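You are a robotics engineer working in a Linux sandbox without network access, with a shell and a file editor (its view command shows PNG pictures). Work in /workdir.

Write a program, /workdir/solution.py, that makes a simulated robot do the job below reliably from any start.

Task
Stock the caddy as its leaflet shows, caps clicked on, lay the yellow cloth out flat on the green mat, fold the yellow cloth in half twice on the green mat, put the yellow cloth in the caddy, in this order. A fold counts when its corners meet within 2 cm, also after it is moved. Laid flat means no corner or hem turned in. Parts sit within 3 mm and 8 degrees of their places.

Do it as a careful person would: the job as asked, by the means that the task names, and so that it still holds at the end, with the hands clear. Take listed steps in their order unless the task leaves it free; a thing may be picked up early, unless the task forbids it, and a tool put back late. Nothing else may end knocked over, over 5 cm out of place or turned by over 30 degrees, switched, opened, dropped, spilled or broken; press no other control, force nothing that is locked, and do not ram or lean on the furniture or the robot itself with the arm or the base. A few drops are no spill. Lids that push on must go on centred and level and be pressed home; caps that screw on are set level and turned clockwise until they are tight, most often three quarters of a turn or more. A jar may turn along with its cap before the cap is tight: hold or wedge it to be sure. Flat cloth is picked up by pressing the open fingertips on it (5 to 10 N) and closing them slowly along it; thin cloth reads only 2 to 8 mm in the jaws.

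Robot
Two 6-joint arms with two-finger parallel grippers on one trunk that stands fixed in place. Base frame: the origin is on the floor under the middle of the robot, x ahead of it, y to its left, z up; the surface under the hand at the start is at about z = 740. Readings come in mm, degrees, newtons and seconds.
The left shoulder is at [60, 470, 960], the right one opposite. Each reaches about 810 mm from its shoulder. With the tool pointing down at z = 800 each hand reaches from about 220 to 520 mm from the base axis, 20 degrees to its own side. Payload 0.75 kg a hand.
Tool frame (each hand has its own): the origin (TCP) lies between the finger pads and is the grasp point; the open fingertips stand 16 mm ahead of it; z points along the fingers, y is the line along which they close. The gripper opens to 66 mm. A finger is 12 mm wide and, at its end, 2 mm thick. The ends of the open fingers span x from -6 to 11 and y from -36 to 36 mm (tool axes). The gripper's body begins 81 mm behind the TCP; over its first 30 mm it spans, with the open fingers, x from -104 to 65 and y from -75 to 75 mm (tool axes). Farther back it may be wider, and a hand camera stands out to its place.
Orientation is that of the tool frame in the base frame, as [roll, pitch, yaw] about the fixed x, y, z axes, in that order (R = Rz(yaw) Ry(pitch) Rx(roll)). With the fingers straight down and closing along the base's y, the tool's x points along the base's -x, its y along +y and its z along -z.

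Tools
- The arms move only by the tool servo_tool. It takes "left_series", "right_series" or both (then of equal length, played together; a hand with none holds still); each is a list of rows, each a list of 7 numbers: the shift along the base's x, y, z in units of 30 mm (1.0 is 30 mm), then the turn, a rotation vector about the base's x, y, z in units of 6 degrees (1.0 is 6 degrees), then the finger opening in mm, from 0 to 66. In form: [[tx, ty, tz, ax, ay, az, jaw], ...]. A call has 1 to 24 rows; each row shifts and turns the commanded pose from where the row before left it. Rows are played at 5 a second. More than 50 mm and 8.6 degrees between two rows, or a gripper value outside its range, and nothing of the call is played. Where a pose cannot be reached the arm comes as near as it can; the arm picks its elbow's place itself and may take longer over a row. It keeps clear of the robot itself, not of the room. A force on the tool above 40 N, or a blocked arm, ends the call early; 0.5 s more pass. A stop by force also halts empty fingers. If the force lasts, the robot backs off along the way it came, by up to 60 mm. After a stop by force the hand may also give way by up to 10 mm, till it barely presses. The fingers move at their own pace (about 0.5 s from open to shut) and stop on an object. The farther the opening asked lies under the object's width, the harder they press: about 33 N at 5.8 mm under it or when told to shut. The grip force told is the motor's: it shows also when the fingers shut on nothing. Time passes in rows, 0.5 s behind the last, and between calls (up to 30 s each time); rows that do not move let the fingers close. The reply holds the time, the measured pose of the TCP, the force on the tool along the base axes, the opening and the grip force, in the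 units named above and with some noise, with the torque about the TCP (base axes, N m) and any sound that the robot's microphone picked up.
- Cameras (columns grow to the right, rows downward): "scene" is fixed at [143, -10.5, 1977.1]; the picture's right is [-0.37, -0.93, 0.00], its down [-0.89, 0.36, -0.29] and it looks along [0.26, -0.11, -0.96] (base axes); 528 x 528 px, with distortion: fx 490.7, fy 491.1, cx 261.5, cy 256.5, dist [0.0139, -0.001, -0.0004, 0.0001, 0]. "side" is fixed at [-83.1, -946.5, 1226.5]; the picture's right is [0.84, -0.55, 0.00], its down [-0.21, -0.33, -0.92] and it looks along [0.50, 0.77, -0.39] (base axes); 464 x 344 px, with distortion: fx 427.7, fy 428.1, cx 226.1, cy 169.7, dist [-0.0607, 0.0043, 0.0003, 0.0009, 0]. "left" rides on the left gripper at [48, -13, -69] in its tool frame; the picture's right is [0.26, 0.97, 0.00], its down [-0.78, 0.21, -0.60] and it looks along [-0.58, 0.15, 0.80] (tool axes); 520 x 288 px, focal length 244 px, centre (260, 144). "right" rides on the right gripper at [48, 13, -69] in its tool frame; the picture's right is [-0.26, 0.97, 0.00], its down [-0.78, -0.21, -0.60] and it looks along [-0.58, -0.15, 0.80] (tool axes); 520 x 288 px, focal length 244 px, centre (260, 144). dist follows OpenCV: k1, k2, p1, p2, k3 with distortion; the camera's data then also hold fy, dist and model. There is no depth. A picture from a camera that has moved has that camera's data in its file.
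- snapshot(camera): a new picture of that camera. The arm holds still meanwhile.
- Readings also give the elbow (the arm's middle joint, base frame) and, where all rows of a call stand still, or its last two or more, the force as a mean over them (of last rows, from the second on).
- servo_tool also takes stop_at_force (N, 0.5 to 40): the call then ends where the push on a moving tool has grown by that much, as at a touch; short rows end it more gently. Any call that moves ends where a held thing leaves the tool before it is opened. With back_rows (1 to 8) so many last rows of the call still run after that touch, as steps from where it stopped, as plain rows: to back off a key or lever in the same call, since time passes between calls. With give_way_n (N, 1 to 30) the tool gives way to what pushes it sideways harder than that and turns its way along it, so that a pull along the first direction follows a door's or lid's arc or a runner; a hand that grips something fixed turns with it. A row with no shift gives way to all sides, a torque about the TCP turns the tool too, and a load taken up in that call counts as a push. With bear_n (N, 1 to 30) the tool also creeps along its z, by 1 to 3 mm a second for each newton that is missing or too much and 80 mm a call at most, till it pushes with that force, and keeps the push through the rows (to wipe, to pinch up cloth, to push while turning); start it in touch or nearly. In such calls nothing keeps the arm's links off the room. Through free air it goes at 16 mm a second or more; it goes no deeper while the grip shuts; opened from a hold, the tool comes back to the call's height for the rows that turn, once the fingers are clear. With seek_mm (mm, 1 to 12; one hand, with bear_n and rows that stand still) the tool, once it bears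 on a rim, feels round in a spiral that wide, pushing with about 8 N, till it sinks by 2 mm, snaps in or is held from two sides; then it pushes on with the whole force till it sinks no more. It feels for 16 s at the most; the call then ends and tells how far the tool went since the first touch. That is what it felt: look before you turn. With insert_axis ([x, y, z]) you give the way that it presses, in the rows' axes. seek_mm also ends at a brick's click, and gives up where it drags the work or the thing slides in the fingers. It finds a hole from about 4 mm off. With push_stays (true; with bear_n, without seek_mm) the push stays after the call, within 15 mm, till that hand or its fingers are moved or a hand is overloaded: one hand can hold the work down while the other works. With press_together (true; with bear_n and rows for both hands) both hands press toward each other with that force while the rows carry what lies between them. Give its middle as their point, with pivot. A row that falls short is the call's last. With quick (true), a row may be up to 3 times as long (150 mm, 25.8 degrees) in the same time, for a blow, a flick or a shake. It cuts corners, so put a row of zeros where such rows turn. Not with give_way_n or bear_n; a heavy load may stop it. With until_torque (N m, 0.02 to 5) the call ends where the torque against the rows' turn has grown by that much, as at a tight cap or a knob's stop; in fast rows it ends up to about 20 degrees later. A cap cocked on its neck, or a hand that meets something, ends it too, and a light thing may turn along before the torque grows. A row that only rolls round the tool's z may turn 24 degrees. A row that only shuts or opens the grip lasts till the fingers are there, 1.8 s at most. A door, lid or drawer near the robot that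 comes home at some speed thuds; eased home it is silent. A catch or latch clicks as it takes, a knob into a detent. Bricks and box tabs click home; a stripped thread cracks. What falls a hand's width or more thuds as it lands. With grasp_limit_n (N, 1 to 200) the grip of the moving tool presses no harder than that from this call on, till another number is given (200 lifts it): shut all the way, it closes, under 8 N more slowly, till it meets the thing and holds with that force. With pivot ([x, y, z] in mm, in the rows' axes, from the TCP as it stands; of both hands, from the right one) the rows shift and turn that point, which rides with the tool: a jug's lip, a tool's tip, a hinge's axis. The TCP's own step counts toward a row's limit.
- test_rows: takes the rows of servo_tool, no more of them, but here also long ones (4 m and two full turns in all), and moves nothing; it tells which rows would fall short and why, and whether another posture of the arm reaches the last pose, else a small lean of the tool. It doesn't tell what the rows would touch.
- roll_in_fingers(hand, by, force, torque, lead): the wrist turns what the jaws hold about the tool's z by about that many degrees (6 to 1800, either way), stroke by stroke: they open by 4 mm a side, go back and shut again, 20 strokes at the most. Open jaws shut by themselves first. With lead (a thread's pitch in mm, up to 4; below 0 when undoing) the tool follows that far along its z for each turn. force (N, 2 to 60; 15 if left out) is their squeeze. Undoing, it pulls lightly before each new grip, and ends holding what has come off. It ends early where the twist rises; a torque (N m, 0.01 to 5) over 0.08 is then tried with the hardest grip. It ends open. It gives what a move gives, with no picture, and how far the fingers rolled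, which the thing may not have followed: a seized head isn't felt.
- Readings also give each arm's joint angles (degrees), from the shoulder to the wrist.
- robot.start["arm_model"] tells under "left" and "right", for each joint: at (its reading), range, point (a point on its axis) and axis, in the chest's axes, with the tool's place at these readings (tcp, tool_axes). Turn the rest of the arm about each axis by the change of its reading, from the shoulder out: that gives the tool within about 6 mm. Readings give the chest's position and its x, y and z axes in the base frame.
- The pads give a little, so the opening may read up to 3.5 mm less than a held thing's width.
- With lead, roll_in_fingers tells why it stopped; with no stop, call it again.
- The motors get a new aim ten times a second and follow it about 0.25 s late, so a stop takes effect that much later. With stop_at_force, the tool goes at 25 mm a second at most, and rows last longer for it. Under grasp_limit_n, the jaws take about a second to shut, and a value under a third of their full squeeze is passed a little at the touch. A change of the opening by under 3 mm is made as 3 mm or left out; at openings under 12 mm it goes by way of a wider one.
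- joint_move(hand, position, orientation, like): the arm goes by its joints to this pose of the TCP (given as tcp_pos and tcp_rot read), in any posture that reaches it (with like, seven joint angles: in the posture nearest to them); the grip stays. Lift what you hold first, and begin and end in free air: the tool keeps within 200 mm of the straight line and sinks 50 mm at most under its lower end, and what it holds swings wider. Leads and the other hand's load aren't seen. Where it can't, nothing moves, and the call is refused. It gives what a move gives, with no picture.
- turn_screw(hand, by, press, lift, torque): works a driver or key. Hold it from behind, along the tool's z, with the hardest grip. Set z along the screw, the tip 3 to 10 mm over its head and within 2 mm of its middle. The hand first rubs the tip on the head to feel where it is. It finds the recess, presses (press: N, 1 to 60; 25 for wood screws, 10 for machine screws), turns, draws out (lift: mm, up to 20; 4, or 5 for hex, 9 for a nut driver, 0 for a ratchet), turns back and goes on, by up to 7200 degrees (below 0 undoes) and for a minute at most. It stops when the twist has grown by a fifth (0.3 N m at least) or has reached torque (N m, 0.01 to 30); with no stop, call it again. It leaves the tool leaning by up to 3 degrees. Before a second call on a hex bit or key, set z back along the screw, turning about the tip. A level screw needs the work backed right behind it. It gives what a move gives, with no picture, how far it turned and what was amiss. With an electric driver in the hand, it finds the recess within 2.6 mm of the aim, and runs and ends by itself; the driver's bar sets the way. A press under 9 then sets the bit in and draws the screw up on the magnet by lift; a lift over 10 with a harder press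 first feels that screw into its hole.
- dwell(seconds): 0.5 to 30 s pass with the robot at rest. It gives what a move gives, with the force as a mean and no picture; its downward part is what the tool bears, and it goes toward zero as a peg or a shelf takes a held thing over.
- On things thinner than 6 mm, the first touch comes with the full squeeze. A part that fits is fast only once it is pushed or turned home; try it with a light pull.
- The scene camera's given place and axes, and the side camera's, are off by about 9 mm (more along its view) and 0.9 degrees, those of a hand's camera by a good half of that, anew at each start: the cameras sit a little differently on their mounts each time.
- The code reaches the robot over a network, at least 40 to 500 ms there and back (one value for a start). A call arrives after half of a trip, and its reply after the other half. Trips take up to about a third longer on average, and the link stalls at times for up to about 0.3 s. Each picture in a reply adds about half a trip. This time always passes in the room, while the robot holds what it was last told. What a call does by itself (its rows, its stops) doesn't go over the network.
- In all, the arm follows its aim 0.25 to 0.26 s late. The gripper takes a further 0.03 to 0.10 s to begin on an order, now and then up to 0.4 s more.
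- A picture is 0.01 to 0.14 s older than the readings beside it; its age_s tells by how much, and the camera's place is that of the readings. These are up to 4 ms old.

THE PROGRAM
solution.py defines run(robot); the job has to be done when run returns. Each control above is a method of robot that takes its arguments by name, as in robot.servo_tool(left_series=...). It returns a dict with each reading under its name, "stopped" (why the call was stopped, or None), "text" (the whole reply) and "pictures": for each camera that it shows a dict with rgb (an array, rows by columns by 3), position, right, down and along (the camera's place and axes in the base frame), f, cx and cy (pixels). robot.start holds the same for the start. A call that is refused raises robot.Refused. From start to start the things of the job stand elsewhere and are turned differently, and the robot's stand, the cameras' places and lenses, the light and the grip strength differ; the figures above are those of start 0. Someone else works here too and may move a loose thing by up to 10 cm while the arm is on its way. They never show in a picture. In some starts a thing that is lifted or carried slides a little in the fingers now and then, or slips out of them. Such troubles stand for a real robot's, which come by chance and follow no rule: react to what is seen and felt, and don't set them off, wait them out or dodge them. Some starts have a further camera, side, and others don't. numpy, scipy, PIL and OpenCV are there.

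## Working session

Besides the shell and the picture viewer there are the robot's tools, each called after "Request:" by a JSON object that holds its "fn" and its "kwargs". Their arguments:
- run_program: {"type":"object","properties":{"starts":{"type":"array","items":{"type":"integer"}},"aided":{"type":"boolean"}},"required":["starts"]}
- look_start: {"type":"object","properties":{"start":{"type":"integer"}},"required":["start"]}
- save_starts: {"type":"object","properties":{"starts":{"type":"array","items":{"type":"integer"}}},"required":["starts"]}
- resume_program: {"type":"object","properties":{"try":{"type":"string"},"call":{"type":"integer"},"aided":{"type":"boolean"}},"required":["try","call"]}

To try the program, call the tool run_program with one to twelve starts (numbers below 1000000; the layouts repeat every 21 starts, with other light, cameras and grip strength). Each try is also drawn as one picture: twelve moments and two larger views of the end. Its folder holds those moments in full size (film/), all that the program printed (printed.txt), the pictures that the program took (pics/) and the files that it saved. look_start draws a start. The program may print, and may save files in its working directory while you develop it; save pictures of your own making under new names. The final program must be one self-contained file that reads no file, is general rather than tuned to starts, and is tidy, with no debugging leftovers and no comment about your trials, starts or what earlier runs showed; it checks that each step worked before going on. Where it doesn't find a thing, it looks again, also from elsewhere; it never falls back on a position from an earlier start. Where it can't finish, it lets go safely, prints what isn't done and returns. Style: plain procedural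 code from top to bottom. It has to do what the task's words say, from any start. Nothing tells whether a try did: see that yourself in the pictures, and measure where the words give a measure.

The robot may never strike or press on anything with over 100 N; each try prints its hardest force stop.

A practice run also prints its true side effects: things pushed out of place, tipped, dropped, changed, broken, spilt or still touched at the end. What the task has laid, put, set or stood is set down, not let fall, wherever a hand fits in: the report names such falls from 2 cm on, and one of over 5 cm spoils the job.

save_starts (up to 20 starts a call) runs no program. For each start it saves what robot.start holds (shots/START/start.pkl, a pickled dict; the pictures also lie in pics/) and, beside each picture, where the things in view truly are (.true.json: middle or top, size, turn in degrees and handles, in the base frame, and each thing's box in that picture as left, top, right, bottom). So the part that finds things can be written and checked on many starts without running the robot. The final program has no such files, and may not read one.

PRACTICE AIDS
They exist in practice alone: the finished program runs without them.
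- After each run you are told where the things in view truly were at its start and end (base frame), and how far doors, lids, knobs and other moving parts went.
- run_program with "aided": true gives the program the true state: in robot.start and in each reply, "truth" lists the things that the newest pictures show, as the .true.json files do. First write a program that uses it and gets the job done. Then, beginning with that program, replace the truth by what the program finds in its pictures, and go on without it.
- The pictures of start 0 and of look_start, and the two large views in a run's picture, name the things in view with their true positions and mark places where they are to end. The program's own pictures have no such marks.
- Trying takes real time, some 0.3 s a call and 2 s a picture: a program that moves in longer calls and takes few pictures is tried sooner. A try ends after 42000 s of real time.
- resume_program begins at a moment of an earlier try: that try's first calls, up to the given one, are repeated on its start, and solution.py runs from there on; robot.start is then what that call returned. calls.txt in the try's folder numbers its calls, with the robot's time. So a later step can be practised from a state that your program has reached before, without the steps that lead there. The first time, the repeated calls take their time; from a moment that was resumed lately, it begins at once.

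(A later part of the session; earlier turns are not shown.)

```bash
cd /workdir && wc -l solution.py src/*.py && cat runs/069_start136/calls.txt | head -120; ls runs/069_start136 runs/069_start136/pics runs/069_start136/film
```

```text
  2395 solution.py
   275 src/calib.py
    81 src/cam.py
   370 src/cloth.py
   564 src/fold.py
   107 src/kin.py
    51 src/main.py
   175 src/motion.py
   205 src/parts.py
   518 src/stock.py
    78 src/survey.py
  4819 total
1 0.2 s snapshot
2 2.9 s servo_tool
3 3.2 s snapshot
4 6.0 s servo_tool
5 6.3 s snapshot
6 8.3 s servo_tool
7 8.5 s snapshot
8 10.4 s servo_tool
9 10.6 s snapshot
10 12.7 s servo_tool
11 12.9 s snapshot
12 14.8 s servo_tool
13 15.0 s snapshot
14 17.1 s servo_tool
15 17.3 s snapshot
16 22.2 s servo_tool
17 22.4 s snapshot
18 24.4 s servo_tool
19 24.6 s snapshot
20 26.5 s servo_tool
21 26.7 s snapshot
22 30.0 s servo_tool
23 33.5 s servo_tool
24 33.8 s snapshot
25 35.4 s servo_tool
26 35.7 s snapshot
27 37.3 s servo_tool
28 37.6 s snapshot
29 39.2 s servo_tool
30 39.5 s snapshot
31 43.4 s servo_tool
32 43.6 s snapshot
33 46.1 s servo_tool
34 47.0 s servo_tool
35 47.2 s snapshot
36 55.1 s servo_tool
37 55.4 s snapshot
38 56.2 s test_rows
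39 59.2 s servo_tool
40 60.4 s servo_tool
41 60.6 s snapshot
42 62.1 s servo_tool
43 63.0 s servo_tool
44 64.1 s servo_tool
45 65.8 s servo_tool
46 67.6 s servo_tool
47 70.4 s servo_tool
48 73.8 s servo_tool
49 74.0 s snapshot
50 76.1 s servo_tool
51 77.1 s servo_tool
52 77.3 s snapshot
53 77.7 s snapshot
54 79.9 s servo_tool
55 81.1 s servo_tool
56 82.3 s servo_tool
57 83.5 s servo_tool
58 85.0 s servo_tool
59 86.4 s servo_tool
60 87.5 s servo_tool
61 88.8 s servo_tool
62 90.3 s servo_tool
63 91.2 s servo_tool
64 91.5 s snapshot
65 91.8 s snapshot
66 93.8 s servo_tool
67 95.6 s servo_tool
68 98.9 s servo_tool
69 99.9 s servo_tool
70 102.8 s servo_tool
71 103.1 s snapshot
72 104.0 s test_rows
73 106.2 s servo_tool
74 107.5 s servo_tool
75 107.7 s snapshot
76 109.5 s servo_tool
77 110.5 s servo_tool
78 111.4 s servo_tool
79 113.0 s servo_tool
80 114.7 s servo_tool
81 118.0 s servo_tool
82 121.8 s servo_tool
83 122.0 s snapshot
84 124.1 s servo_tool
85 125.0 s servo_tool
86 125.3 s snapshot
87 125.6 s snapshot
88 128.5 s servo_tool
89 129.7 s servo_tool
90 130.8 s servo_tool
91 132.0 s servo_tool
92 133.6 s servo_tool
93 134.7 s servo_tool
94 135.8 s servo_tool
95 137.2 s servo_tool
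96 138.6 s servo_tool
97 139.5 s servo_tool
98 139.7 s snapshot
99 140.1 s snapshot
100 142.3 s servo_tool
101 143.6 s servo_tool
102 147.4 s servo_tool
103 148.3 s servo_tool
104 150.7 s servo_tool
105 150.9 s snapshot
106 152.2 s test_rows
107 154.8 s servo_tool
108 155.9 s servo_tool
109 156.1 s snapshot
110 158.1 s servo_tool
111 159.1 s servo_tool
112 160.0 s servo_tool
113 161.3 s servo_tool
114 163.6 s servo_tool
115 166.4 s servo_tool
116 170.1 s servo_tool
117 170.4 s snapshot
118 174.3 s servo_tool
119 177.6 s servo_tool
120 177.9 s snapshot
runs/069_start136:
calls.txt
film
film.png
pics
printed.txt
solution.py

runs/069_start136/film:
00_0s.png
01_15s.png
02_35s.png
03_60s.png
04_85s.png
05_110s.png
06_132s.png
07_166s.png
08_204s.png
09_244s.png
10_279s.png
11_328s.png

runs/069_start136/pics:
000_left.json
000_left.png
000_right.json
000_right.png
000_scene.json
000_scene.png
000_side.json
000_side.png
001_scene.json
001_scene.png
003_scene.json
003_scene.png
005_right.json
005_right.png
008_right.json
008_right.png
010_right.json
010_right.png
012_right.json
012_right.png
015_right.json
015_right.png
017_right.json
017_right.png
020_right.json
020_right.png
022_right.json
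022_right.png
024_right.json
024_right.png
028_left.json
028_left.png
031_left.json
031_left.png
033_left.json
033_left.png
035_left.json
035_left.png
038_left.json
038_left.png
041_scene.json
041_scene.png
044_right.json
044_right.png
049_right.json
049_right.png
059_left.json
059_left.png
062_left.json
062_left.png
063_right.json
063_right.png
077_left.json
077_left.png
078_right.json
078_right.png
086_right.json
086_right.png
090_right.json
090_right.png
100_left.json
100_left.png
104_left.json
104_left.png
105_right.json
105_right.png
118_left.json
118_left.png
119_right.json
119_right.png
126_right.json
126_right.png
131_right.json
131_right.png
140_left.json
140_left.png
144_right.json
144_right.png
146_right.json
146_right.png
148_right.json
148_right.png
152_left.json
152_left.png
155_scene.json
155_scene.png
157_right.json
157_right.png
161_right.json
161_right.png
163_right.json
163_right.png
165_right.json
165_right.png
168_left.json
168_left.png
172_scene.json
172_scene.png
174_right.json
174_right.png
179_right.json
179_right.png
183_right.json
183_right.png
185_right.json
185_right.png
187_right.json
187_right.png
191_left.json
191_left.png
194_scene.json
194_scene.png
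196_right.json
196_right.png
200_right.json
200_right.png
205_right.json
205_right.png
207_right.json
207_right.png
209_right.json
209_right.png
213_left.json
213_left.png
216_scene.json
216_scene.png
218_right.json
218_right.png
222_right.json
222_right.png
227_right.json
227_right.png
229_right.json
229_right.png
231_right.json
231_right.png
234_left.json
234_left.png
237_scene.json
237_scene.png
239_right.json
239_right.png
```

```bash
cd /workdir && sed -n 120,260p runs/069_start136/calls.txt | tr '\n' ';' ; cat mg.py; cat pr.py
```

```text
120 177.9 s snapshot;121 179.8 s servo_tool;122 180.0 s snapshot;123 182.1 s servo_tool;124 182.3 s snapshot;125 185.6 s servo_tool;126 187.9 s servo_tool;127 188.2 s snapshot;128 190.7 s servo_tool;129 191.6 s servo_tool;130 191.8 s snapshot;131 198.2 s servo_tool;132 198.4 s snapshot;133 200.1 s servo_tool;134 203.9 s servo_tool;135 204.1 s snapshot;136 206.0 s servo_tool;137 206.3 s snapshot;138 208.1 s servo_tool;139 208.4 s snapshot;140 211.1 s servo_tool;141 213.8 s servo_tool;142 214.0 s snapshot;143 216.9 s servo_tool;144 217.8 s servo_tool;145 218.1 s snapshot;146 224.6 s servo_tool;147 224.8 s snapshot;148 226.2 s test_rows;149 228.7 s servo_tool;150 229.9 s servo_tool;151 230.2 s snapshot;152 231.4 s servo_tool;153 232.5 s servo_tool;154 236.1 s servo_tool;155 236.3 s snapshot;156 238.2 s servo_tool;157 238.4 s snapshot;158 240.3 s servo_tool;159 240.5 s snapshot;160 243.8 s servo_tool;161 246.1 s servo_tool;162 246.4 s snapshot;163 248.8 s servo_tool;164 249.7 s servo_tool;165 250.0 s snapshot;166 256.5 s servo_tool;167 256.7 s snapshot;168 257.9 s test_rows;169 261.0 s servo_tool;170 262.1 s servo_tool;171 262.4 s snapshot;172 263.6 s servo_tool;173 264.5 s servo_tool;174 268.5 s servo_tool;175 268.8 s snapshot;176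 270.7 s servo_tool;177 270.9 s snapshot;178 272.9 s servo_tool;179 273.1 s snapshot;180 276.2 s servo_tool;181 278.5 s servo_tool;182 278.7 s snapshot;183 281.3 s servo_tool;184 282.2 s servo_tool;185 282.5 s snapshot;186 288.6 s servo_tool;187 288.8 s snapshot;188 290.1 s test_rows;189 292.0 s servo_tool;190 293.2 s servo_tool;191 293.4 s snapshot;192 294.6 s servo_tool;193 295.7 s servo_tool;194 299.8 s servo_tool;195 300.1 s snapshot;196 302.0 s servo_tool;197 302.2 s snapshot;198 304.1 s servo_tool;199 304.4 s snapshot;200 307.0 s servo_tool;201 309.8 s servo_tool;202 310.0 s snapshot;203 312.9 s servo_tool;204 313.8 s servo_tool;205 314.1 s snapshot;206 320.4 s servo_tool;207 320.7 s snapshot;208 322.4 s servo_tool;209 323.5 s servo_tool;210 327.7 s servo_tool;# montage of a run's own pictures: mg.py RUN first last [cams] [cols]
import sys,glob,cv2,numpy as np,os
run,a,b=sys.argv[1],int(sys.argv[2]),int(sys.argv[3]); cams=(sys.argv[4] if len(sys.argv)>4 else 'scene,left,right').split(','); cols=int(sys.argv[5]) if len(sys.argv)>5 else 4
fs=sorted([f for f in glob.glob(f'runs/{run}/pics/*.png') if a<=int(os.path.basename(f).split('_')[0])<=b and os.path.basename(f)[:-4].split('_')[1] in cams],key=lambda f:int(os.path.basename(f).split('_')[0]))
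W=1600//cols; H=W if cams==['scene'] else W*288//520
ims=[]
for f in fs:
    im=cv2.imread(f); s=min(W/im.shape[1],H/im.shape[0]); im=cv2.resize(im,None,fx=s,fy=s,interpolation=cv2.INTER_AREA)
    c=np.zeros((H,W,3),np.uint8); c[:im.shape[0],:im.shape[1]]=im[:H,:W]; cv2.putText(c,os.path.basename(f)[:-4],(5,18),0,0.6,(0,0,255),2); ims.append(c)
while len(ims)%cols: ims.append(np.zeros((H,W,3),np.uint8))
cv2.imwrite('v/mg.png',np.vstack([np.hstack(ims[i:i+cols]) for i in range(0,len(ims),cols)])); print(len(fs))
# offline replay of an unaided run from its own pictures (joints from the camera poses)
from offl import *
import offl,json,glob,time,sys
np.set_printoptions(precision=1,suppress=True,linewidth=170)
offl.shots=lambda *a:None; offl.report=lambda *a:None; offl.true_off=lambda *a:None
MIR={'left':np.array([-1,1,1,-1,1,-1]),'right':np.ones(6)}
def picture(run,n,cam):
    j=json.load(open(f'runs/{run}/pics/{n:03d}_{cam}.json')); j['rgb']=cv2.imread(f'runs/{run}/pics/{n:03d}_{cam}.png')[:,:,::-1].copy(); return j
def pose_of(j,hand):
    u,_,v=np.linalg.svd(np.array([j['right'],j['down'],j['along']]).T); c=camera_in_tool(hand); R=u@v@c['R'].T; return np.array(j['position'])-R@c['t'],R
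def listing(run):
    return sorted((int(b.split('_')[0]),b[:-4].split('_')[1]) for b in map(os.path.basename,glob.glob(f'runs/{run}/pics/*.png')))
class PicBot:
    Refused=RuntimeError
    def __init__(s,run):
        s.run=run; s.L=[l for l in listing(run) if l[0]>0]; s.n=0; s.w=4.0; s.rep={'time':0.0,'stopped':None}; s.q={}; s.trace=[]; s.loud=False
        for h in HANDS:
            s.set(h,pose_of(picture(run,0,h),h)); s.rep[h+'_gripper_width']=66.0; s.rep[h+'_grasp_force']=0.0; s.rep[h+'_contact_force']=np.zeros(3)
        s.start=dict(s.rep)
    def set(s,h,pose,near=None):
        s.q[h]=joints_for(h,pose,near); s.rep[h+'_joint angles']=np.insert(s.q[h]*MIR[h],2,0); s.rep[h+'_tcp_pos']=chain(h,s.q[h])[2][0]
    def servo_tool(s,**kw):
        n=max(len(kw.get(h+'_series',[])) for h in HANDS); assert 1<=n<=24
        for i in range(n):
            for h in HANDS:
                if h+'_series' not in kw: continue
                r=np.array(kw[h+'_series'][i]); assert np.isfinite(r).all() and 0<=r[6]<=66,r
                p,R=chain(h,s.q[h])[2]; s.set(h,(p+30*r[:3],turn(6*r[3:6])@R),s.q[h]); s.rep[h+'_gripper_width']=max(r[6],s.w)
            S['reading']=dict(s.rep); s.trace.append({h:(tool_pose(h),s.rep[h+'_gripper_width']) for h in HANDS})
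        s.rep['time']+=1; return dict(s.rep)
    def snapshot(s,camera):
        s.n=next(n for n,c in s.L if n>s.n and c==camera); j=picture(s.run,s.n,camera)
        if s.loud: print('   [pic',s.n,camera,']')
        if camera in HANDS: s.set(camera,pose_of(j,camera))
        return dict(s.rep,pictures={camera:j})
    def test_rows(s,**k): return {}
def prepared(run):
    f=f'v/prep_{run}.pkl'; rb=PicBot(run); begin(rb)
    if os.path.exists(f): st,rb.n=pickle.load(open(f,'rb')); S.update(st)
    else:
        prepare(); st={k:S[k] for k in('gain','feet','model','caddy','front','leaflet','aside','heap')}; st['fingers']={h:None for h in HANDS}; pickle.dump((st,rb.n),open(f,'wb'))
    return rb
def stocked(run):
    rb=prepared(run); S['feet']={}; S['seated']=list(PROFILES); return rb
def view_at(n,cam,width=66.0):
    rb=S['robot']; rb.n=n-1
    if cam in HANDS: rb.rep[cam+'_gripper_width']=width
    v=look(cam); v['n']=n; return v
if __name__=='__main__':
    for k in sys.argv[1:]:
        t=time.time(); rb=prepared('066_start'+k); print(k,round(time.time()-t),S['caddy'],S['front'],rb.n,S['model']['right'],{k:v[:2].round().tolist() for k,v in S['feet'].items()},flush=True)
```

```bash
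cd /workdir && cat src/stock.py
```

```text
# ---------------------------------------------------------------- stocking the caddy

HOLES = {"bottle": (101.5, 69.5), "tube": (101.5, 21.7), "brush": (101.5, -20), "puffer": (101.5, -67.3)}
CLOSES = {"lid": "tube", "cap": "bottle"}
SEAT_HEIGHT = {"bottle": 4, "tube": 4, "brush": 4, "puffer": 4, "lid": 76, "cap": 90}  # of the foot, over the mat
ENTRY_HEIGHT = {"bottle": 26, "tube": 26, "brush": 26, "puffer": 26, "lid": 87, "cap": 110}
GRIP_HEIGHT = {"bottle": 60, "tube": 60, "brush": 62, "puffer": 50, "lid": 10, "cap": 12}
GRIP_FORCE = {"bottle": 25, "tube": 20, "brush": 25, "puffer": 28, "lid": 28, "cap": 28}
SQUEEZED = {"puffer": (31, 72)}  # heights between which the grip changes a part's outline
PAD = np.array([4.0, 0, 8])  # the middle of the pads, in the tool's frame
CARRY_HEIGHT = 122.0
EARLY = 6.5  # a part that stops so far above its seat's mouth hangs lower in the fingers than it looked
PART_VIEWS = {"right": [((380, -430, 1020), 0, -20), ((360, -240, 1020), 20, -22), ((350, -100, 985), 50, -8)],
              "left": [((345, 130, 1000), -48, -14)]}


def seat_of(name):
    return from_caddy(np.array([*HOLES[CLOSES.get(name, name)], SEAT_HEIGHT[name]], float))


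def grip_width(name, across=0):
    if name == "brush":
        return 2 * (section(name, 50)[0] if across else BRUSH_HALF_WIDTH)
    return 2 * section(name, GRIP_HEIGHT[name])[0]


def gripper_pieces(opening):
    """Points all over each finger and each block of the gripper's body, in the tool's frame."""
    fingers = [np.array([[x, side * (opening / 2 + share * min(2 + 0.48 * d, 23)), TIP - d] for d in range(0, 85, 4)
                         for x in np.linspace(max(-0.42 * d, -29), min(10 + 0.27 * d, 27), 3 + d // 10)
                         for share in (0.1, 1)]) for side in (-1, 1)]
    blocks = [(np.linspace(-32, 22, 5), np.linspace(-76, 76, 13), (-68, -97)),
              (np.linspace(35, 66, 3), np.linspace(-5, 28, 3), (-66, -90)),
              (np.linspace(-106, -40, 5), np.linspace(-48, 48, 7), (-92, -135))]
    return fingers + [np.vstack([grid(xs, ys, z) for z in zs]) for xs, ys, zs in blocks]


def clearance(points, but=None):
    """The least distance from these points to the caddy, its leaflet and the parts."""
    local = to_caddy(points)
    gaps = [np.max(np.abs(local) - CADDY_HIGH, 1), S["leaflet"] + 0.3 * local[:, 2] - points[:, 0]]
    for name, foot in [*S["feet"].items(), *((name, seat_of(name)) for name in S["seated"])]:
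        if name not in (but, CLOSES.get(but)):
            heights, radii, _ = zip(*PROFILES[name])
            z = points[:, 2] - foot[2]
            radius = BRUSH_HALF_WIDTH if name == "brush" else np.interp(z, heights, radii)
            gaps.append(np.maximum(np.linalg.norm((points - foot)[:, :2], axis=1) - radius, z - heights[-1]))
    return np.min(gaps)


def strain(hand, pose):
    """How awkward a pose is for an arm: 0 when easy, over 100 when out of the question."""
    q, span = joints_at(hand, pose), wrist_span(hand, pose)
    return (200 * (not within_limits(hand, q) or span > 594) + max(0, span - 560) / 4 + max(0, 30 - abs(q[4]))
            + max(0, abs(q[3]) - 40) / 4 + max(0, abs(q[5]) - 110) / 4)


def would_reach(hand, poses):
    last, rows = tool_pose(hand), []
    for pose in poses:
        rows.append([*((pose[0] - last[0]) / 30).tolist(), *(turn_vector(pose[1] @ last[1].T) / 6).tolist(), OPEN])
        last = pose
    return not any("fall short" in key for key in call("test_rows", **{hand + "_series": rows}))


def grip_pose(name, foot, azimuth, lean):
    return pose_with(PAD, foot + GRIP_HEIGHT[name] * UP, tool_frame(azimuth, lean))


def grip_cost(name, foot, azimuth, lean, opening, rise):
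    pose = grip_pose(name, foot, azimuth, lean)
    points = np.vstack(gripper_pieces(opening)) @ pose[1].T + pose[0]
    to_heap = np.linalg.norm(points[points[:, 2] < TABLE + 35, None, :2] - S["heap"][:, :2], axis=2)
    return (max(strain("right", pose), strain("right", shifted(pose, rise * UP)))
            + 4 * max(0, 7 - clearance(points, name)) + max(0, 12 - np.min(to_heap, initial=99))
            + abs(wrap(azimuth - radial("right", foot))) / 40)


def plan_grips(name, foot, yaw):
    """Ways to carry a part to its seat, best first: lean, azimuth at the pick, azimuth at the seat, width held."""
    seat, plans = seat_of(name), []
    for lean in (0, 8, 14, 20, 26, 32, 38, 44):
        if name == "brush":
            pairs = [(yaw + k + flip, S["caddy"][2] + k, grip_width(name, k)) for k in (0, 90, -90) for flip in (-180, 0, 180)]
        else:
            azimuth = min(range(-45, 91, 15), key=lambda a: grip_cost(name, seat, a, lean, grip_width(name) + 6, 50))
            pairs = [(a, azimuth, grip_width(name)) for a in radial("right", foot) + np.arange(-90, 91, 15)]
        plans += [(grip_cost(name, foot, pick, lean, width + 16, CARRY_HEIGHT) + abs(lean - 18) / 6
                   + grip_cost(name, seat, place, lean, width + 6, 50), lean, pick, place, width)
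                  for pick, place, width in pairs]
    dbg("plans", [np.round(p, 1).tolist() for p in sorted(plans)[:2]])
    return [plan[1:] for plan in sorted(plans) if plan[0] < 200]


def note_heap(views):
    """Notes where on the mat the crumpled cloth lies."""
    places = grid(np.arange(250, 720, 10), S["caddy"][1] + np.arange(-200, 520, 10), TABLE + 4)
    free = np.array([sample(view["free"], project(view, places), order=0) for view in views])
    cloth = np.array([sample(colour_map(view, "cloth"), project(view, places)) for view in views])
    S["heap"] = places[(cloth * free).sum(0) > 0.75 * free.sum(0) + 0.2]


def note_parts(views):
    feet = {name: find_part(name, views) for name in PROFILES if name not in S["seated"]}
    S["feet"] = {name: foot for name, foot in feet.items() if foot is not None}
    note_heap(views)


def survey(hand, aside=0.0):
    return [look_from(hand, (np.add(place, (0, aside, 0)), tool_frame(azimuth, lean)))
            for place, azimuth, lean in PART_VIEWS[hand]]


def look_round(attempt):
    """Finds anew the parts that are still on the mat, from other places with each attempt."""
    views = []
    for hand in ("right", "left"):
        views += survey(hand, (40.0, 0.0, -60.0)[attempt % 3])
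        swing({hand: PARKED[hand]})
    note_parts(views + [overview()])


def rise(hand, z):
    pose = tool_pose(hand)
    if pose[0][2] < z:
        go(hand, (at(pose[0], z), pose[1]))


def descend(hand, pose, stages):
    """Comes down on a pose in stages, each of which puts right what the last one missed."""
    for height in stages:
        if not go(hand, shifted(pose, height * UP), step=26):
            return False
    return True


def pick_part(name, attempt):
    """Takes a standing part. Returns its pose in the tool's frame and the yaw it is to get, or None."""
    foot = S["feet"][name]
    middle = foot + height_of(name) / 2 * UP
    azimuth, least = radial("right", foot) + (0, 30, -30)[attempt % 3], max(0.38 - 0.04 * attempt, 0.26)
    first = look_from("right", viewpoint("right", middle, azimuth, 5, 200, 890))
    by_colour, score = search_part(name, [first], foot, 15)
    x, fit = max((fit_standing(name, [first], start) for start in (foot, by_colour)), key=lambda found: found[1])
    dbg("first", name, x, round(score, 2), round(fit, 2))
    if score < 0.25 or fit < least:
        return None
    foot = S["feet"][name] = at(x, TABLE)
    for lean, azimuth, place, width in plan_grips(name, foot, x[2])[:8]:
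        grip = grip_pose(name, foot, azimuth, lean)
        above = shifted(grip, (height_of(name) + 32 - GRIP_HEIGHT[name]) * UP)
        high = at(grip[0], max(890, above[0][2])), grip[1]
        if would_reach("right", [high, grip]):
            break
    else:
        return None
    swing({"right": high})
    go("right", above, above)
    second = look("right")
    (x2, fit), yaw = fit_part(name, [second], standing, np.array([8, 8, 10.0]), x, (14, 8, 4, 2.5)), x[2]
    x = fit_part(name, [first, second], standing, np.array([8, 8, 10.0]), x2, (4, 2.5))[0]
    dbg("second", x2, round(fit, 2), x, lean, round(azimuth), place)
    if fit < least:
        return None
    if name == "brush":
        azimuth += x[2] - yaw
    grip = grip_pose(name, at(x, TABLE), azimuth, lean)
    S["jaw"]["right"] = min(width + 16, OPEN)
    if not descend("right", grip, (30, 12, 0)):
        return None
    dbg("off", tool_pose("right")[0] - grip[0])
    still(["right"], [0], grasp_limit_n=GRIP_FORCE[name])
    dbg("width", reading("right", "gripper_width"), reading("right", "grasp_force"))
    if abs(reading("right", "gripper_width") - width + 1.5) > 7:
        still(["right"], [min(width + 16, OPEN)])
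        return None
    p, R = tool_pose("right")
    yaw = x[2] if name == "brush" else azimuth
    held = (at(x, TABLE) - p) @ R * [1, 0, 1], R.T @ turn([0, 0, yaw])
    return held, yaw + place - azimuth - S["caddy"][2]


def tool_for(held, foot, yaw):
    return pose_with(held[0], foot, turn([0, 0, yaw]) @ held[1].T)


def held_pose(held):
    p, R = tool_pose("right")
    return p + R @ held[0], R @ held[1]


def blanked(view, pieces, margin):
    """The view with these convex pieces, each a set of points, left out."""
    hidden = np.zeros(view["free"].shape, np.uint8)
    for points in pieces:
        cv2.fillConvexPoly(hidden, cv2.convexHull(np.clip(project(view, points), -3000, 3000).astype(np.int32)), 1)
    return dict(view, free=view["free"] * (1 - cv2.dilate(hidden, np.ones((2 * margin + 1,) * 2, np.uint8))))


def without(view, poses):
    """The view with these parts, given with their poses, left out."""
    stacks = [rings(name, 20) @ R.T + p for name, (p, R) in poses.items()]
    return blanked(view, [np.vstack(pair) for stack in stacks for pair in zip(stack, stack[1:])], 3)


def without_gripper(view, hand, margin):
    if view["name"] == hand:
        return view
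    p, R = tool_pose(hand)
    return blanked(view, [points @ R.T + p for points in gripper_pieces(reading(hand, "gripper_width"))], margin)


def in_front(view, pose, but=None):
    """The poses of the seated parts that are nearer to the camera than a pose."""
    poses = {name: (seat_of(name), turn([0, 0, S["caddy"][2]])) for name in S["seated"] if name != but}
    distance = np.linalg.norm((pose[0] - view["t"])[:2])
    return {name: other for name, other in poses.items()
            if np.linalg.norm((other[0] - view["t"])[:2]) < distance - 20 or CLOSES.get(name, "") == but}


def hole_rims():
    """Samples of the rims of the rack's empty holes, in the caddy's frame."""
    out = [np.zeros((0, 9))]
    for name in set(HOLES) - set(S["seated"]):
        corners = rings(name)[0] + 0.5 * np.array([towards(a) for a in np.arange(0, 360, 7.5)])
        if name == "brush":
            corners = np.array([[7.5, 13.5, 0], [-7.5, 13.5, 0], [-7.5, -13.5, 0], [7.5, -13.5, 0]])
        corners = corners[::2 if name != "brush" else 1] + at(HOLES[name], RACK_HIGH[2])
        out += [line_samples(a, b, np.cross(unit(b - a), UP), 2.5) for a, b in zip(corners, np.roll(corners, -1, 0))]
    return np.vstack(out)


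def sunk(pose):
    """The heights on a part that the rack hides."""
    return -1, TABLE + RACK_HIGH[2] + 2 - pose[0][2]


def rack_edges(view, radius):
    """Edges of the caddy, of its empty holes and of the parts that stand in it, all placed in the room."""
    upright = turn([0, 0, S["caddy"][2]])
    seated = {name: (seat_of(name), upright) for name in S["seated"]}
    bare = without(view, seated)
    points, pixels, normals = caddy_edges(bare, radius)
    edges = [(from_caddy(points), pixels, normals)]
    rims = hole_rims()
    rims = np.c_[from_caddy(rims[:, :3]), rims[:, 3:6] @ upright.T, rims[:, 6:] @ upright.T]
    if len(rims):
        pixels, normals, found = find_edges(bare, np.minimum(brightness(view), 90), rims, radius, 5)
        edges.append((rims[found, :3], pixels[found], normals[found]))
    for name, pose in seated.items():
        points, pixels, normals = part_edges(without(view, in_front(view, pose, name)), name, pose, radius,
                                             sunk(pose))[0]
        edges.append((points @ upright.T + pose[0], pixels, normals))
    return [np.vstack(column) for column in zip(*edges)]


def fit_held(name, held, views):
    """Fits the held part and the rack in both hands' views.

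    Returns how much of the part's outline agrees; how it lies in the fingers; the same with the arm's own error added,
    to steer by; the cameras' drift; and the caddy's."""
    p, R = tool_pose("right")
    grip = held[0] + held[1][:, 2] * GRIP_HEIGHT[name]

    def in_tool(x):
        turned = turn([x[15], x[16], 0]) @ held[1] @ turn([0, 0, x[17]])
        return grip + x[12:15] - turned[:, 2] * GRIP_HEIGHT[name], turned

    def scene(x):
        fitted = [dict(view, R=view["R"] @ turn(y[:3]), t=view["t"] + y[3:] - at(x[18:], 0))
                  for view, y in zip(views, (x[:6], x[6:12]))]
        swivel = fitted[1]["R"] @ views[1]["R"].T
        foot, axes = in_tool(x)
        return fitted, (fitted[1]["t"] + swivel @ (p + R @ foot - views[1]["t"]), swivel @ R @ axes)

    def errors(x):
        fitted, (foot, axes) = scene(x)
        return (np.concatenate([edge_errors(view, *edges) for view, edges in zip(fitted, rack)]),
                np.concatenate([edge_errors(view, e[0] @ axes.T + foot, *e[1:]) for view, (e, _) in zip(fitted, part)]))

    start = x = np.r_[S.get("drift", np.zeros(12)), np.zeros(8)]
    drift = 1.0 if "drift" in S else 3.0
    spread = np.r_[[0.3] * 3, [2 * drift] * 3, [0.2] * 3, [drift] * 3, 2, 0.7, 3, 1.5, 4, 2.5, 1, 1]
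    for radius in (10, 6, 4, 2.5, 2.5):
        fitted, pose = scene(x)
        rack = [rack_edges(without(without_gripper(view, "right", 4), {name: pose}), radius) for view in fitted]
        part = [part_edges(without(without_gripper(view, "right", 0), in_front(view, pose)), name, pose, radius, hidden)
                for view, hidden in zip(fitted, (sunk(pose), SQUEEZED.get(name, sunk(pose))))]
        x = least_squares(lambda x: np.r_[0.5 * softened(np.concatenate(errors(x)), radius / 4), (x - start) / spread],
                          x, x_scale=spread, max_nfev=8).x
    fit = (np.abs(errors(x)[1]) < 1.3).sum() / max(sum(count for _, count in part), 25)
    foot, axes = scene(np.r_[x[:18], 0, 0])[1]
    dbg("sight", x, round(fit, 2), [len(e[0]) for e in rack], [len(e[0][0]) for e in part], name)
    return fit, in_tool(x), ((foot - p) @ R, R.T @ axes), x[:12] * np.repeat([0, 1, 0, 1], 3), at(x[18:], 0)


def sight(name, held):
    """Sees how the held part lies, as `fit_held` tells it. If that fits poorly, the part may have slid in the fingers."""
    still(["right"], [0])
    views = [look(hand) for hand in HANDS]
    best = fit_held(name, held, views)
    for slid in (22, 11, -9):
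        if best[0] < 0.62:
            other = fit_held(name, (held[0] + slid * held[1][:, 2], held[1]), views)
            dbg("slid", slid, round(best[0], 2), round(other[0], 2), ((other[1][0] - held[0]) @ held[1]).round())
            best = other if other[0] > max(best[0] + 0.12, 0.57) else best
    fit, held, steer, S["drift"], crept = best
    S["caddy"] = S["caddy"] + crept
    return held, steer, fit


def tilt(axes):
    return np.degrees(np.arccos(min(axes[2, 2], 1.0)))


def caddy_agreement(view):
    """The share of the caddy's visible outline that is found where the caddy is thought to be."""
    view = without(without_gripper(view, "right", 5), {name: standing([*seat_of(name)[:2], 0]) for name in S["seated"]})
    fitted, edges = fitted_to_caddy(view, (8, 4, 2.5), (0.4, 0.4, 0.4, 3, 3, 3))
    outline = from_caddy(box_outline(CADDY_LOW, CADDY_HIGH, to_caddy(view["t"]), 6)[:, :3])
    moved = np.linalg.norm(fitted["t"] - view["t"])
    share = len(edges[0]) / max(sample(view["free"], project(fitted, outline), order=0).sum(), 20)
    dbg("caddy agrees", round(share, 2), round(moved, 1))
    return share if moved < 9 else 0


def find_caddy(hand):
    """Finds the caddy anew after it has been moved."""
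    middle = from_caddy(np.zeros(3))
    views = [without_gripper(look_from(hand, viewpoint(hand, middle, radial(hand, middle) + azimuth, 10, 450)), "right", 5)
             for azimuth in (-15, 5)]
    caddy = max((search_caddy(view, S["caddy"], 120) for view in views), key=lambda found: found[1])[0]
    for radius in (12, 8, 4, 2.5):
        edges = [caddy_edges(view, radius, caddy) for view in views]
        caddy = least_squares(lambda x: softened(np.concatenate(
            [edge_errors(view, from_caddy(e[0], x), *e[1:]) for view, e in zip(views, edges)] + [0.01 * (x - caddy)]),
            radius / 4), caddy).x
    dbg("caddy", S["caddy"], "->", caddy)
    S["caddy"] = caddy


def watch(name):
    """Brings the left hand's camera to bear on a part's seat, making sure of the caddy's place."""
    for attempt in range(2):
        target = at(seat_of(name), TABLE + 0.5 * ENTRY_HEIGHT[name] + 20)
        view = look_from("left", viewpoint("left", target, radial("left", target) + 7, 24, 320, 920))
        if attempt or caddy_agreement(view) > 0.4:
            return
        find_caddy("left")


def mouth_of(name):
    """The mouth of a part's seat, and axes there: outwards from the shoulder, leftwards and up."""
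    mouth = at(seat_of(name), TABLE + ENTRY_HEIGHT[name])
    return mouth, turn([0, 0, radial("right", mouth)])


def off_mouth(name, steer):
    mouth, axes = mouth_of(name)
    dbg("   at", (held_pose(steer)[0] - mouth) @ axes, reading("right", "contact_force"), S["sounds"])
    return (held_pose(steer)[0] - mouth) @ axes


def lead_foot(name, steer, *offsets, step=9):
    """Shifts the tool so that the held part's foot passes through these offsets from the mouth of its seat."""
    now, axes = off_mouth(name, steer), mouth_of(name)[1]
    go("right", *[shifted(tool_pose("right"), axes @ (offset - now)) for offset in np.array(offsets)], step=step, rest=1)
    return off_mouth(name, steer)


def upright_at(name, held, yaw, offset):
    mouth, axes = mouth_of(name)
    return tool_for(held, mouth + axes @ offset, yaw + S["caddy"][2])


def insert(name, steer, yaw):
    """Lowers the part into its seat until it bears there. False if it has met the rim instead.

    A part for the rack lands a little short and slides outwards until it sinks in; a cap comes straight down."""
    depth, short = ENTRY_HEIGHT[name] - SEAT_HEIGHT[name], 0 if name in CLOSES else -2.5
    S["sounds"] = ""
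    lead_foot(name, steer, (short - 2, -1, 6))
    for _ in range(3):
        off = lead_foot(name, steer, (short, 0, 2))
        if off[2] > EARLY:
            return False
        if abs(off[0] - short) < 1.6 and abs(off[1]) < 0.7:
            break
    off = lead_foot(name, steer, (short, 0, -2), (short / 2, 0, -3.5), (0, 0, -5))
    if off[2] > -3:
        off = lead_foot(name, steer, (0, -1.5, -3), (0, 1.5, -3), (0, 0, -3.5))
    if off[2] > -3:
        return False
    for height in (-0.6 * depth, -depth, -depth):
        if off[2] > 2 - depth:
            go("right", upright_at(name, steer, yaw, (0, 0, height)), step=9, rest=1)
            off = off_mouth(name, steer)
    if name in CLOSES and off[2] > 5 - depth:
        off = lead_foot(name, steer, *[(*(4 * towards(a)[:2]), off[2]) for a in range(0, 361, 60)], (0, 0, off[2] - 2))
    return off[2] < (6 if name in CLOSES else 10) - depth and press(["right"], 4)


def press_until_snap(pose):
    """Bears down harder and harder until something snaps, or the tool sinks well below a pose. True if it has snapped."""
    for force in (12, 19, 26, 32):
        if "snap" not in S["sounds"] and tool_pose("right")[0][2] > pose[0][2] - 4:
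            press(["right"], force)
            dbg("   press", force, tool_pose("right")[0] - pose[0], reading("right", "contact_force"), S["sounds"], true_off(S["name"]))
    press(["right"], 0)
    return "snap" in S["sounds"]


def click_on(name, held):
    """Presses home a cap or lid that sits on its neck: as it is held, and if it slides in the grip, with the fingertips.

    True if it has snapped on; otherwise it is taken again."""
    grip = tool_pose("right")
    on_top = pose_with(np.array([9, 0, TIP]), held_pose(held)[0] + (height_of(name) - 4) * UP, grip[1])
    S["name"] = name  # dev
    if press_until_snap(grip):
        return True
    release(name)
    still(["right"], [0])
    if descend("right", on_top, (22, 5)) and press_until_snap(on_top):
        return True
    go("right", shifted(tool_pose("right"), 25 * UP))
    still(["right"], [grip_width(name) + 16])
    descend("right", grip, (22, 0))
    still(["right"], [0], grasp_limit_n=GRIP_FORCE[name])
    return False


def is_seated(name, steer):
    foot, axes = held_pose(steer)
    off = foot - seat_of(name)
    return np.linalg.norm(off[:2]) < 5.5 and off[2] < 11 and tilt(axes) < 8


def seat_part(name, held, yaw):
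    """Brings the held part over its seat and sets it in. Returns how it lies in the fingers, and True if it is in."""
    go("right", upright_at(name, held, yaw, (-45, -20, CARRY_HEIGHT - ENTRY_HEIGHT[name])), step=30)
    watch(name)
    steer, aims = held, [(0, 0), (0, 0), (0, -2), (0, 2), (2, 0), (-2, 0), (1, -3.5), (1, 3.5)]
    for attempt in range(11):
        if reading("right", "gripper_width") < 4 or not aims:
            break
        off = off_mouth(name, steer)
        if off[2] < 10:
            lead_foot(name, steer, (*off[:2], 20), step=20)
            watch(name)
        go("right", *[upright_at(name, steer, yaw, offset) for offset in ((-26, -12, 26), (-10, -5, 13))], step=20)
        held, steer, fit = sight(name, held)
        if fit < 0.35 - 0.01 * attempt or off_mouth(name, steer)[2] < 6 or tilt(held_pose(steer)[1]) > 3.5 + attempt / 3:
            continue
        aim = mouth_of(name)[1] @ at(aims.pop(0), 0) @ tool_pose("right")[1]
        if not insert(name, (steer[0] - aim, steer[1]), yaw):
            if off_mouth(name, steer)[2] > EARLY:
                held = held[0] - EARLY * held[1][:, 2], held[1]
            continue
        if name in CLOSES:
            seated = click_on(name, held)
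        else:
            press(["right"], 0)
            held, steer, fit = sight(name, held)
            seated = fit > 0.3 and is_seated(name, steer)
        if seated:
            return held, True
    return held, False


def carry_height(held):
    go("right", shifted(tool_pose("right"), (TABLE + CARRY_HEIGHT - held_pose(held)[0][2]) * UP), step=30)


def release(name):
    still(["right"], [min(max(reading("right", "gripper_width"), grip_width(name)) + 12, OPEN)])
    go("right", shifted(tool_pose("right"), (height_of(name) - GRIP_HEIGHT[name] + 35) * UP), step=20)


def set_part(name, held, yaw):
    """Carries the held part to its seat and sets it in. If it will not go in, it is stood back where it was."""
    foot, axes = held_pose(held)
    S["feet"].pop(name)
    carry_height(held)
    held, seated = seat_part(name, held, yaw)
    if seated:
        release(name)
        S["seated"].append(name)
    elif reading("right", "gripper_width") > 4:
        swing({"left": PARKED["left"]})
        carry_height(held)
        pose = tool_for(held, at(foot, TABLE), heading(axes[:, 0]))
        descend("right", pose, (CARRY_HEIGHT, 30, 10, 0))
        release(name)
    return seated


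def stock(name):
    for attempt in range(6):
        rise("right", 890)
        if attempt or name not in S["feet"]:
            look_round(attempt)
        got = name in S["feet"] and pick_part(name, attempt)
        done = got and set_part(name, *got)
        swing({"left": PARKED["left"]})
        if done:
            print(f"The {name} is in its place.")
            return
    raise Stuck(f"the {name} could not be put in its place")


def parts_out_of_place():
    """Looks at the rack once more. Returns the parts that do not show in their places."""
    target = from_caddy(np.array([RACK_LOW[0] + 30, 0, 50]))
    view = look_from("right", viewpoint("right", target, S["caddy"][2] + 8, 15, 340, 930))
    return [name for name in PROFILES
            if name not in CLOSES.values() and search_part(name, [view], seat_of(name), 0)[1] < 0.12]
```

View /workdir/runs/069_start136/film.png

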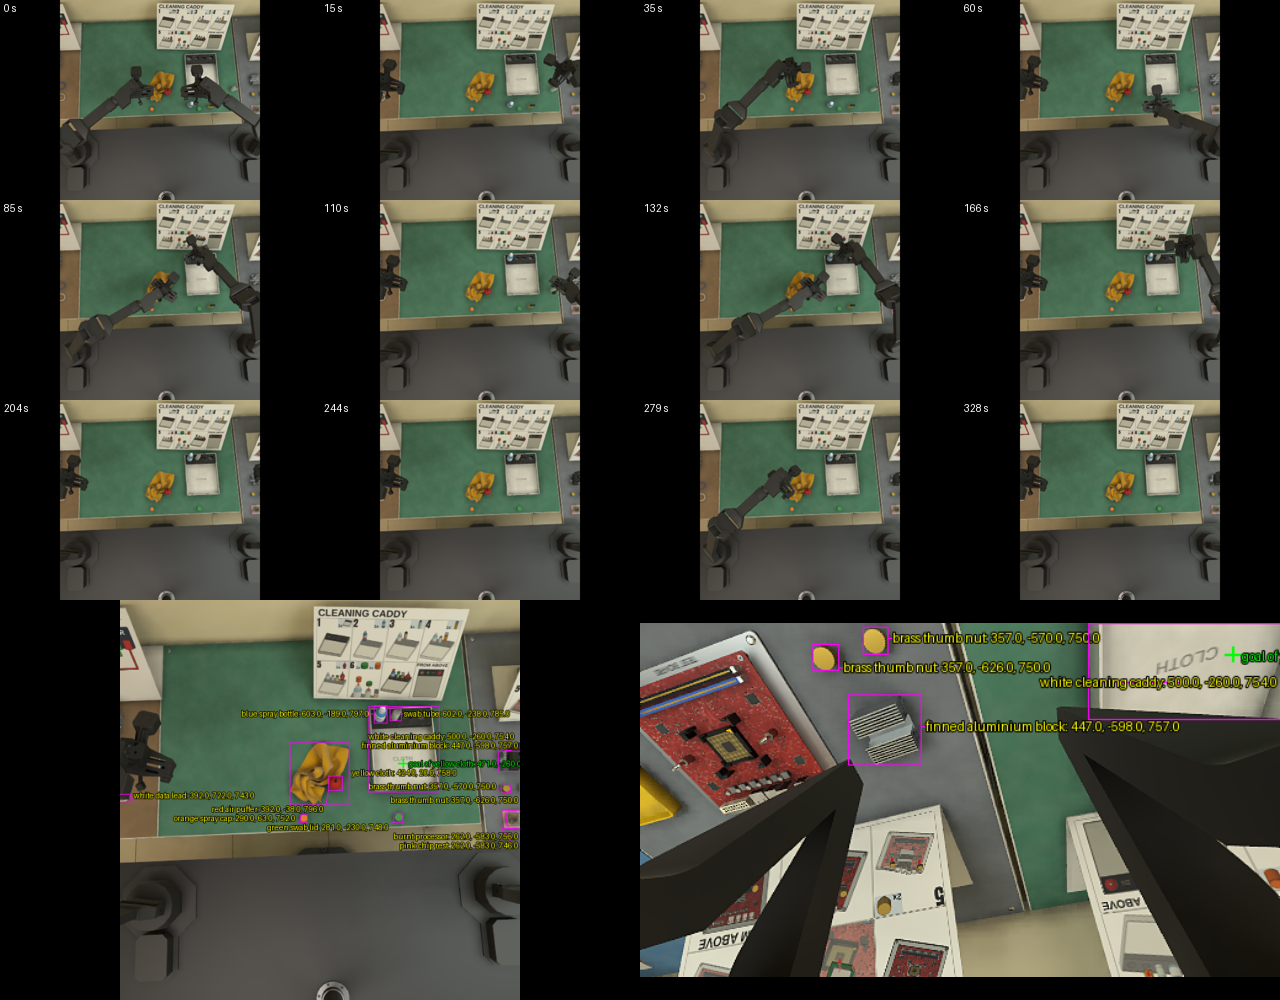

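```bash
cd /workdir && python3 mg.py 069_start136 118 165 scene,left,right 4 && cat runs/069_start136/calls.txt | sed -n 100,120p | tr '\n' ';'
```

```text
14
100 142.3 s servo_tool;101 143.6 s servo_tool;102 147.4 s servo_tool;103 148.3 s servo_tool;104 150.7 s servo_tool;105 150.9 s snapshot;106 152.2 s test_rows;107 154.8 s servo_tool;108 155.9 s servo_tool;109 156.1 s snapshot;110 158.1 s servo_tool;111 159.1 s servo_tool;112 160.0 s servo_tool;113 161.3 s servo_tool;114 163.6 s servo_tool;115 166.4 s servo_tool;116 170.1 s servo_tool;117 170.4 s snapshot;118 174.3 s servo_tool;119 177.6 s servo_tool;120 177.9 s snapshot;
```

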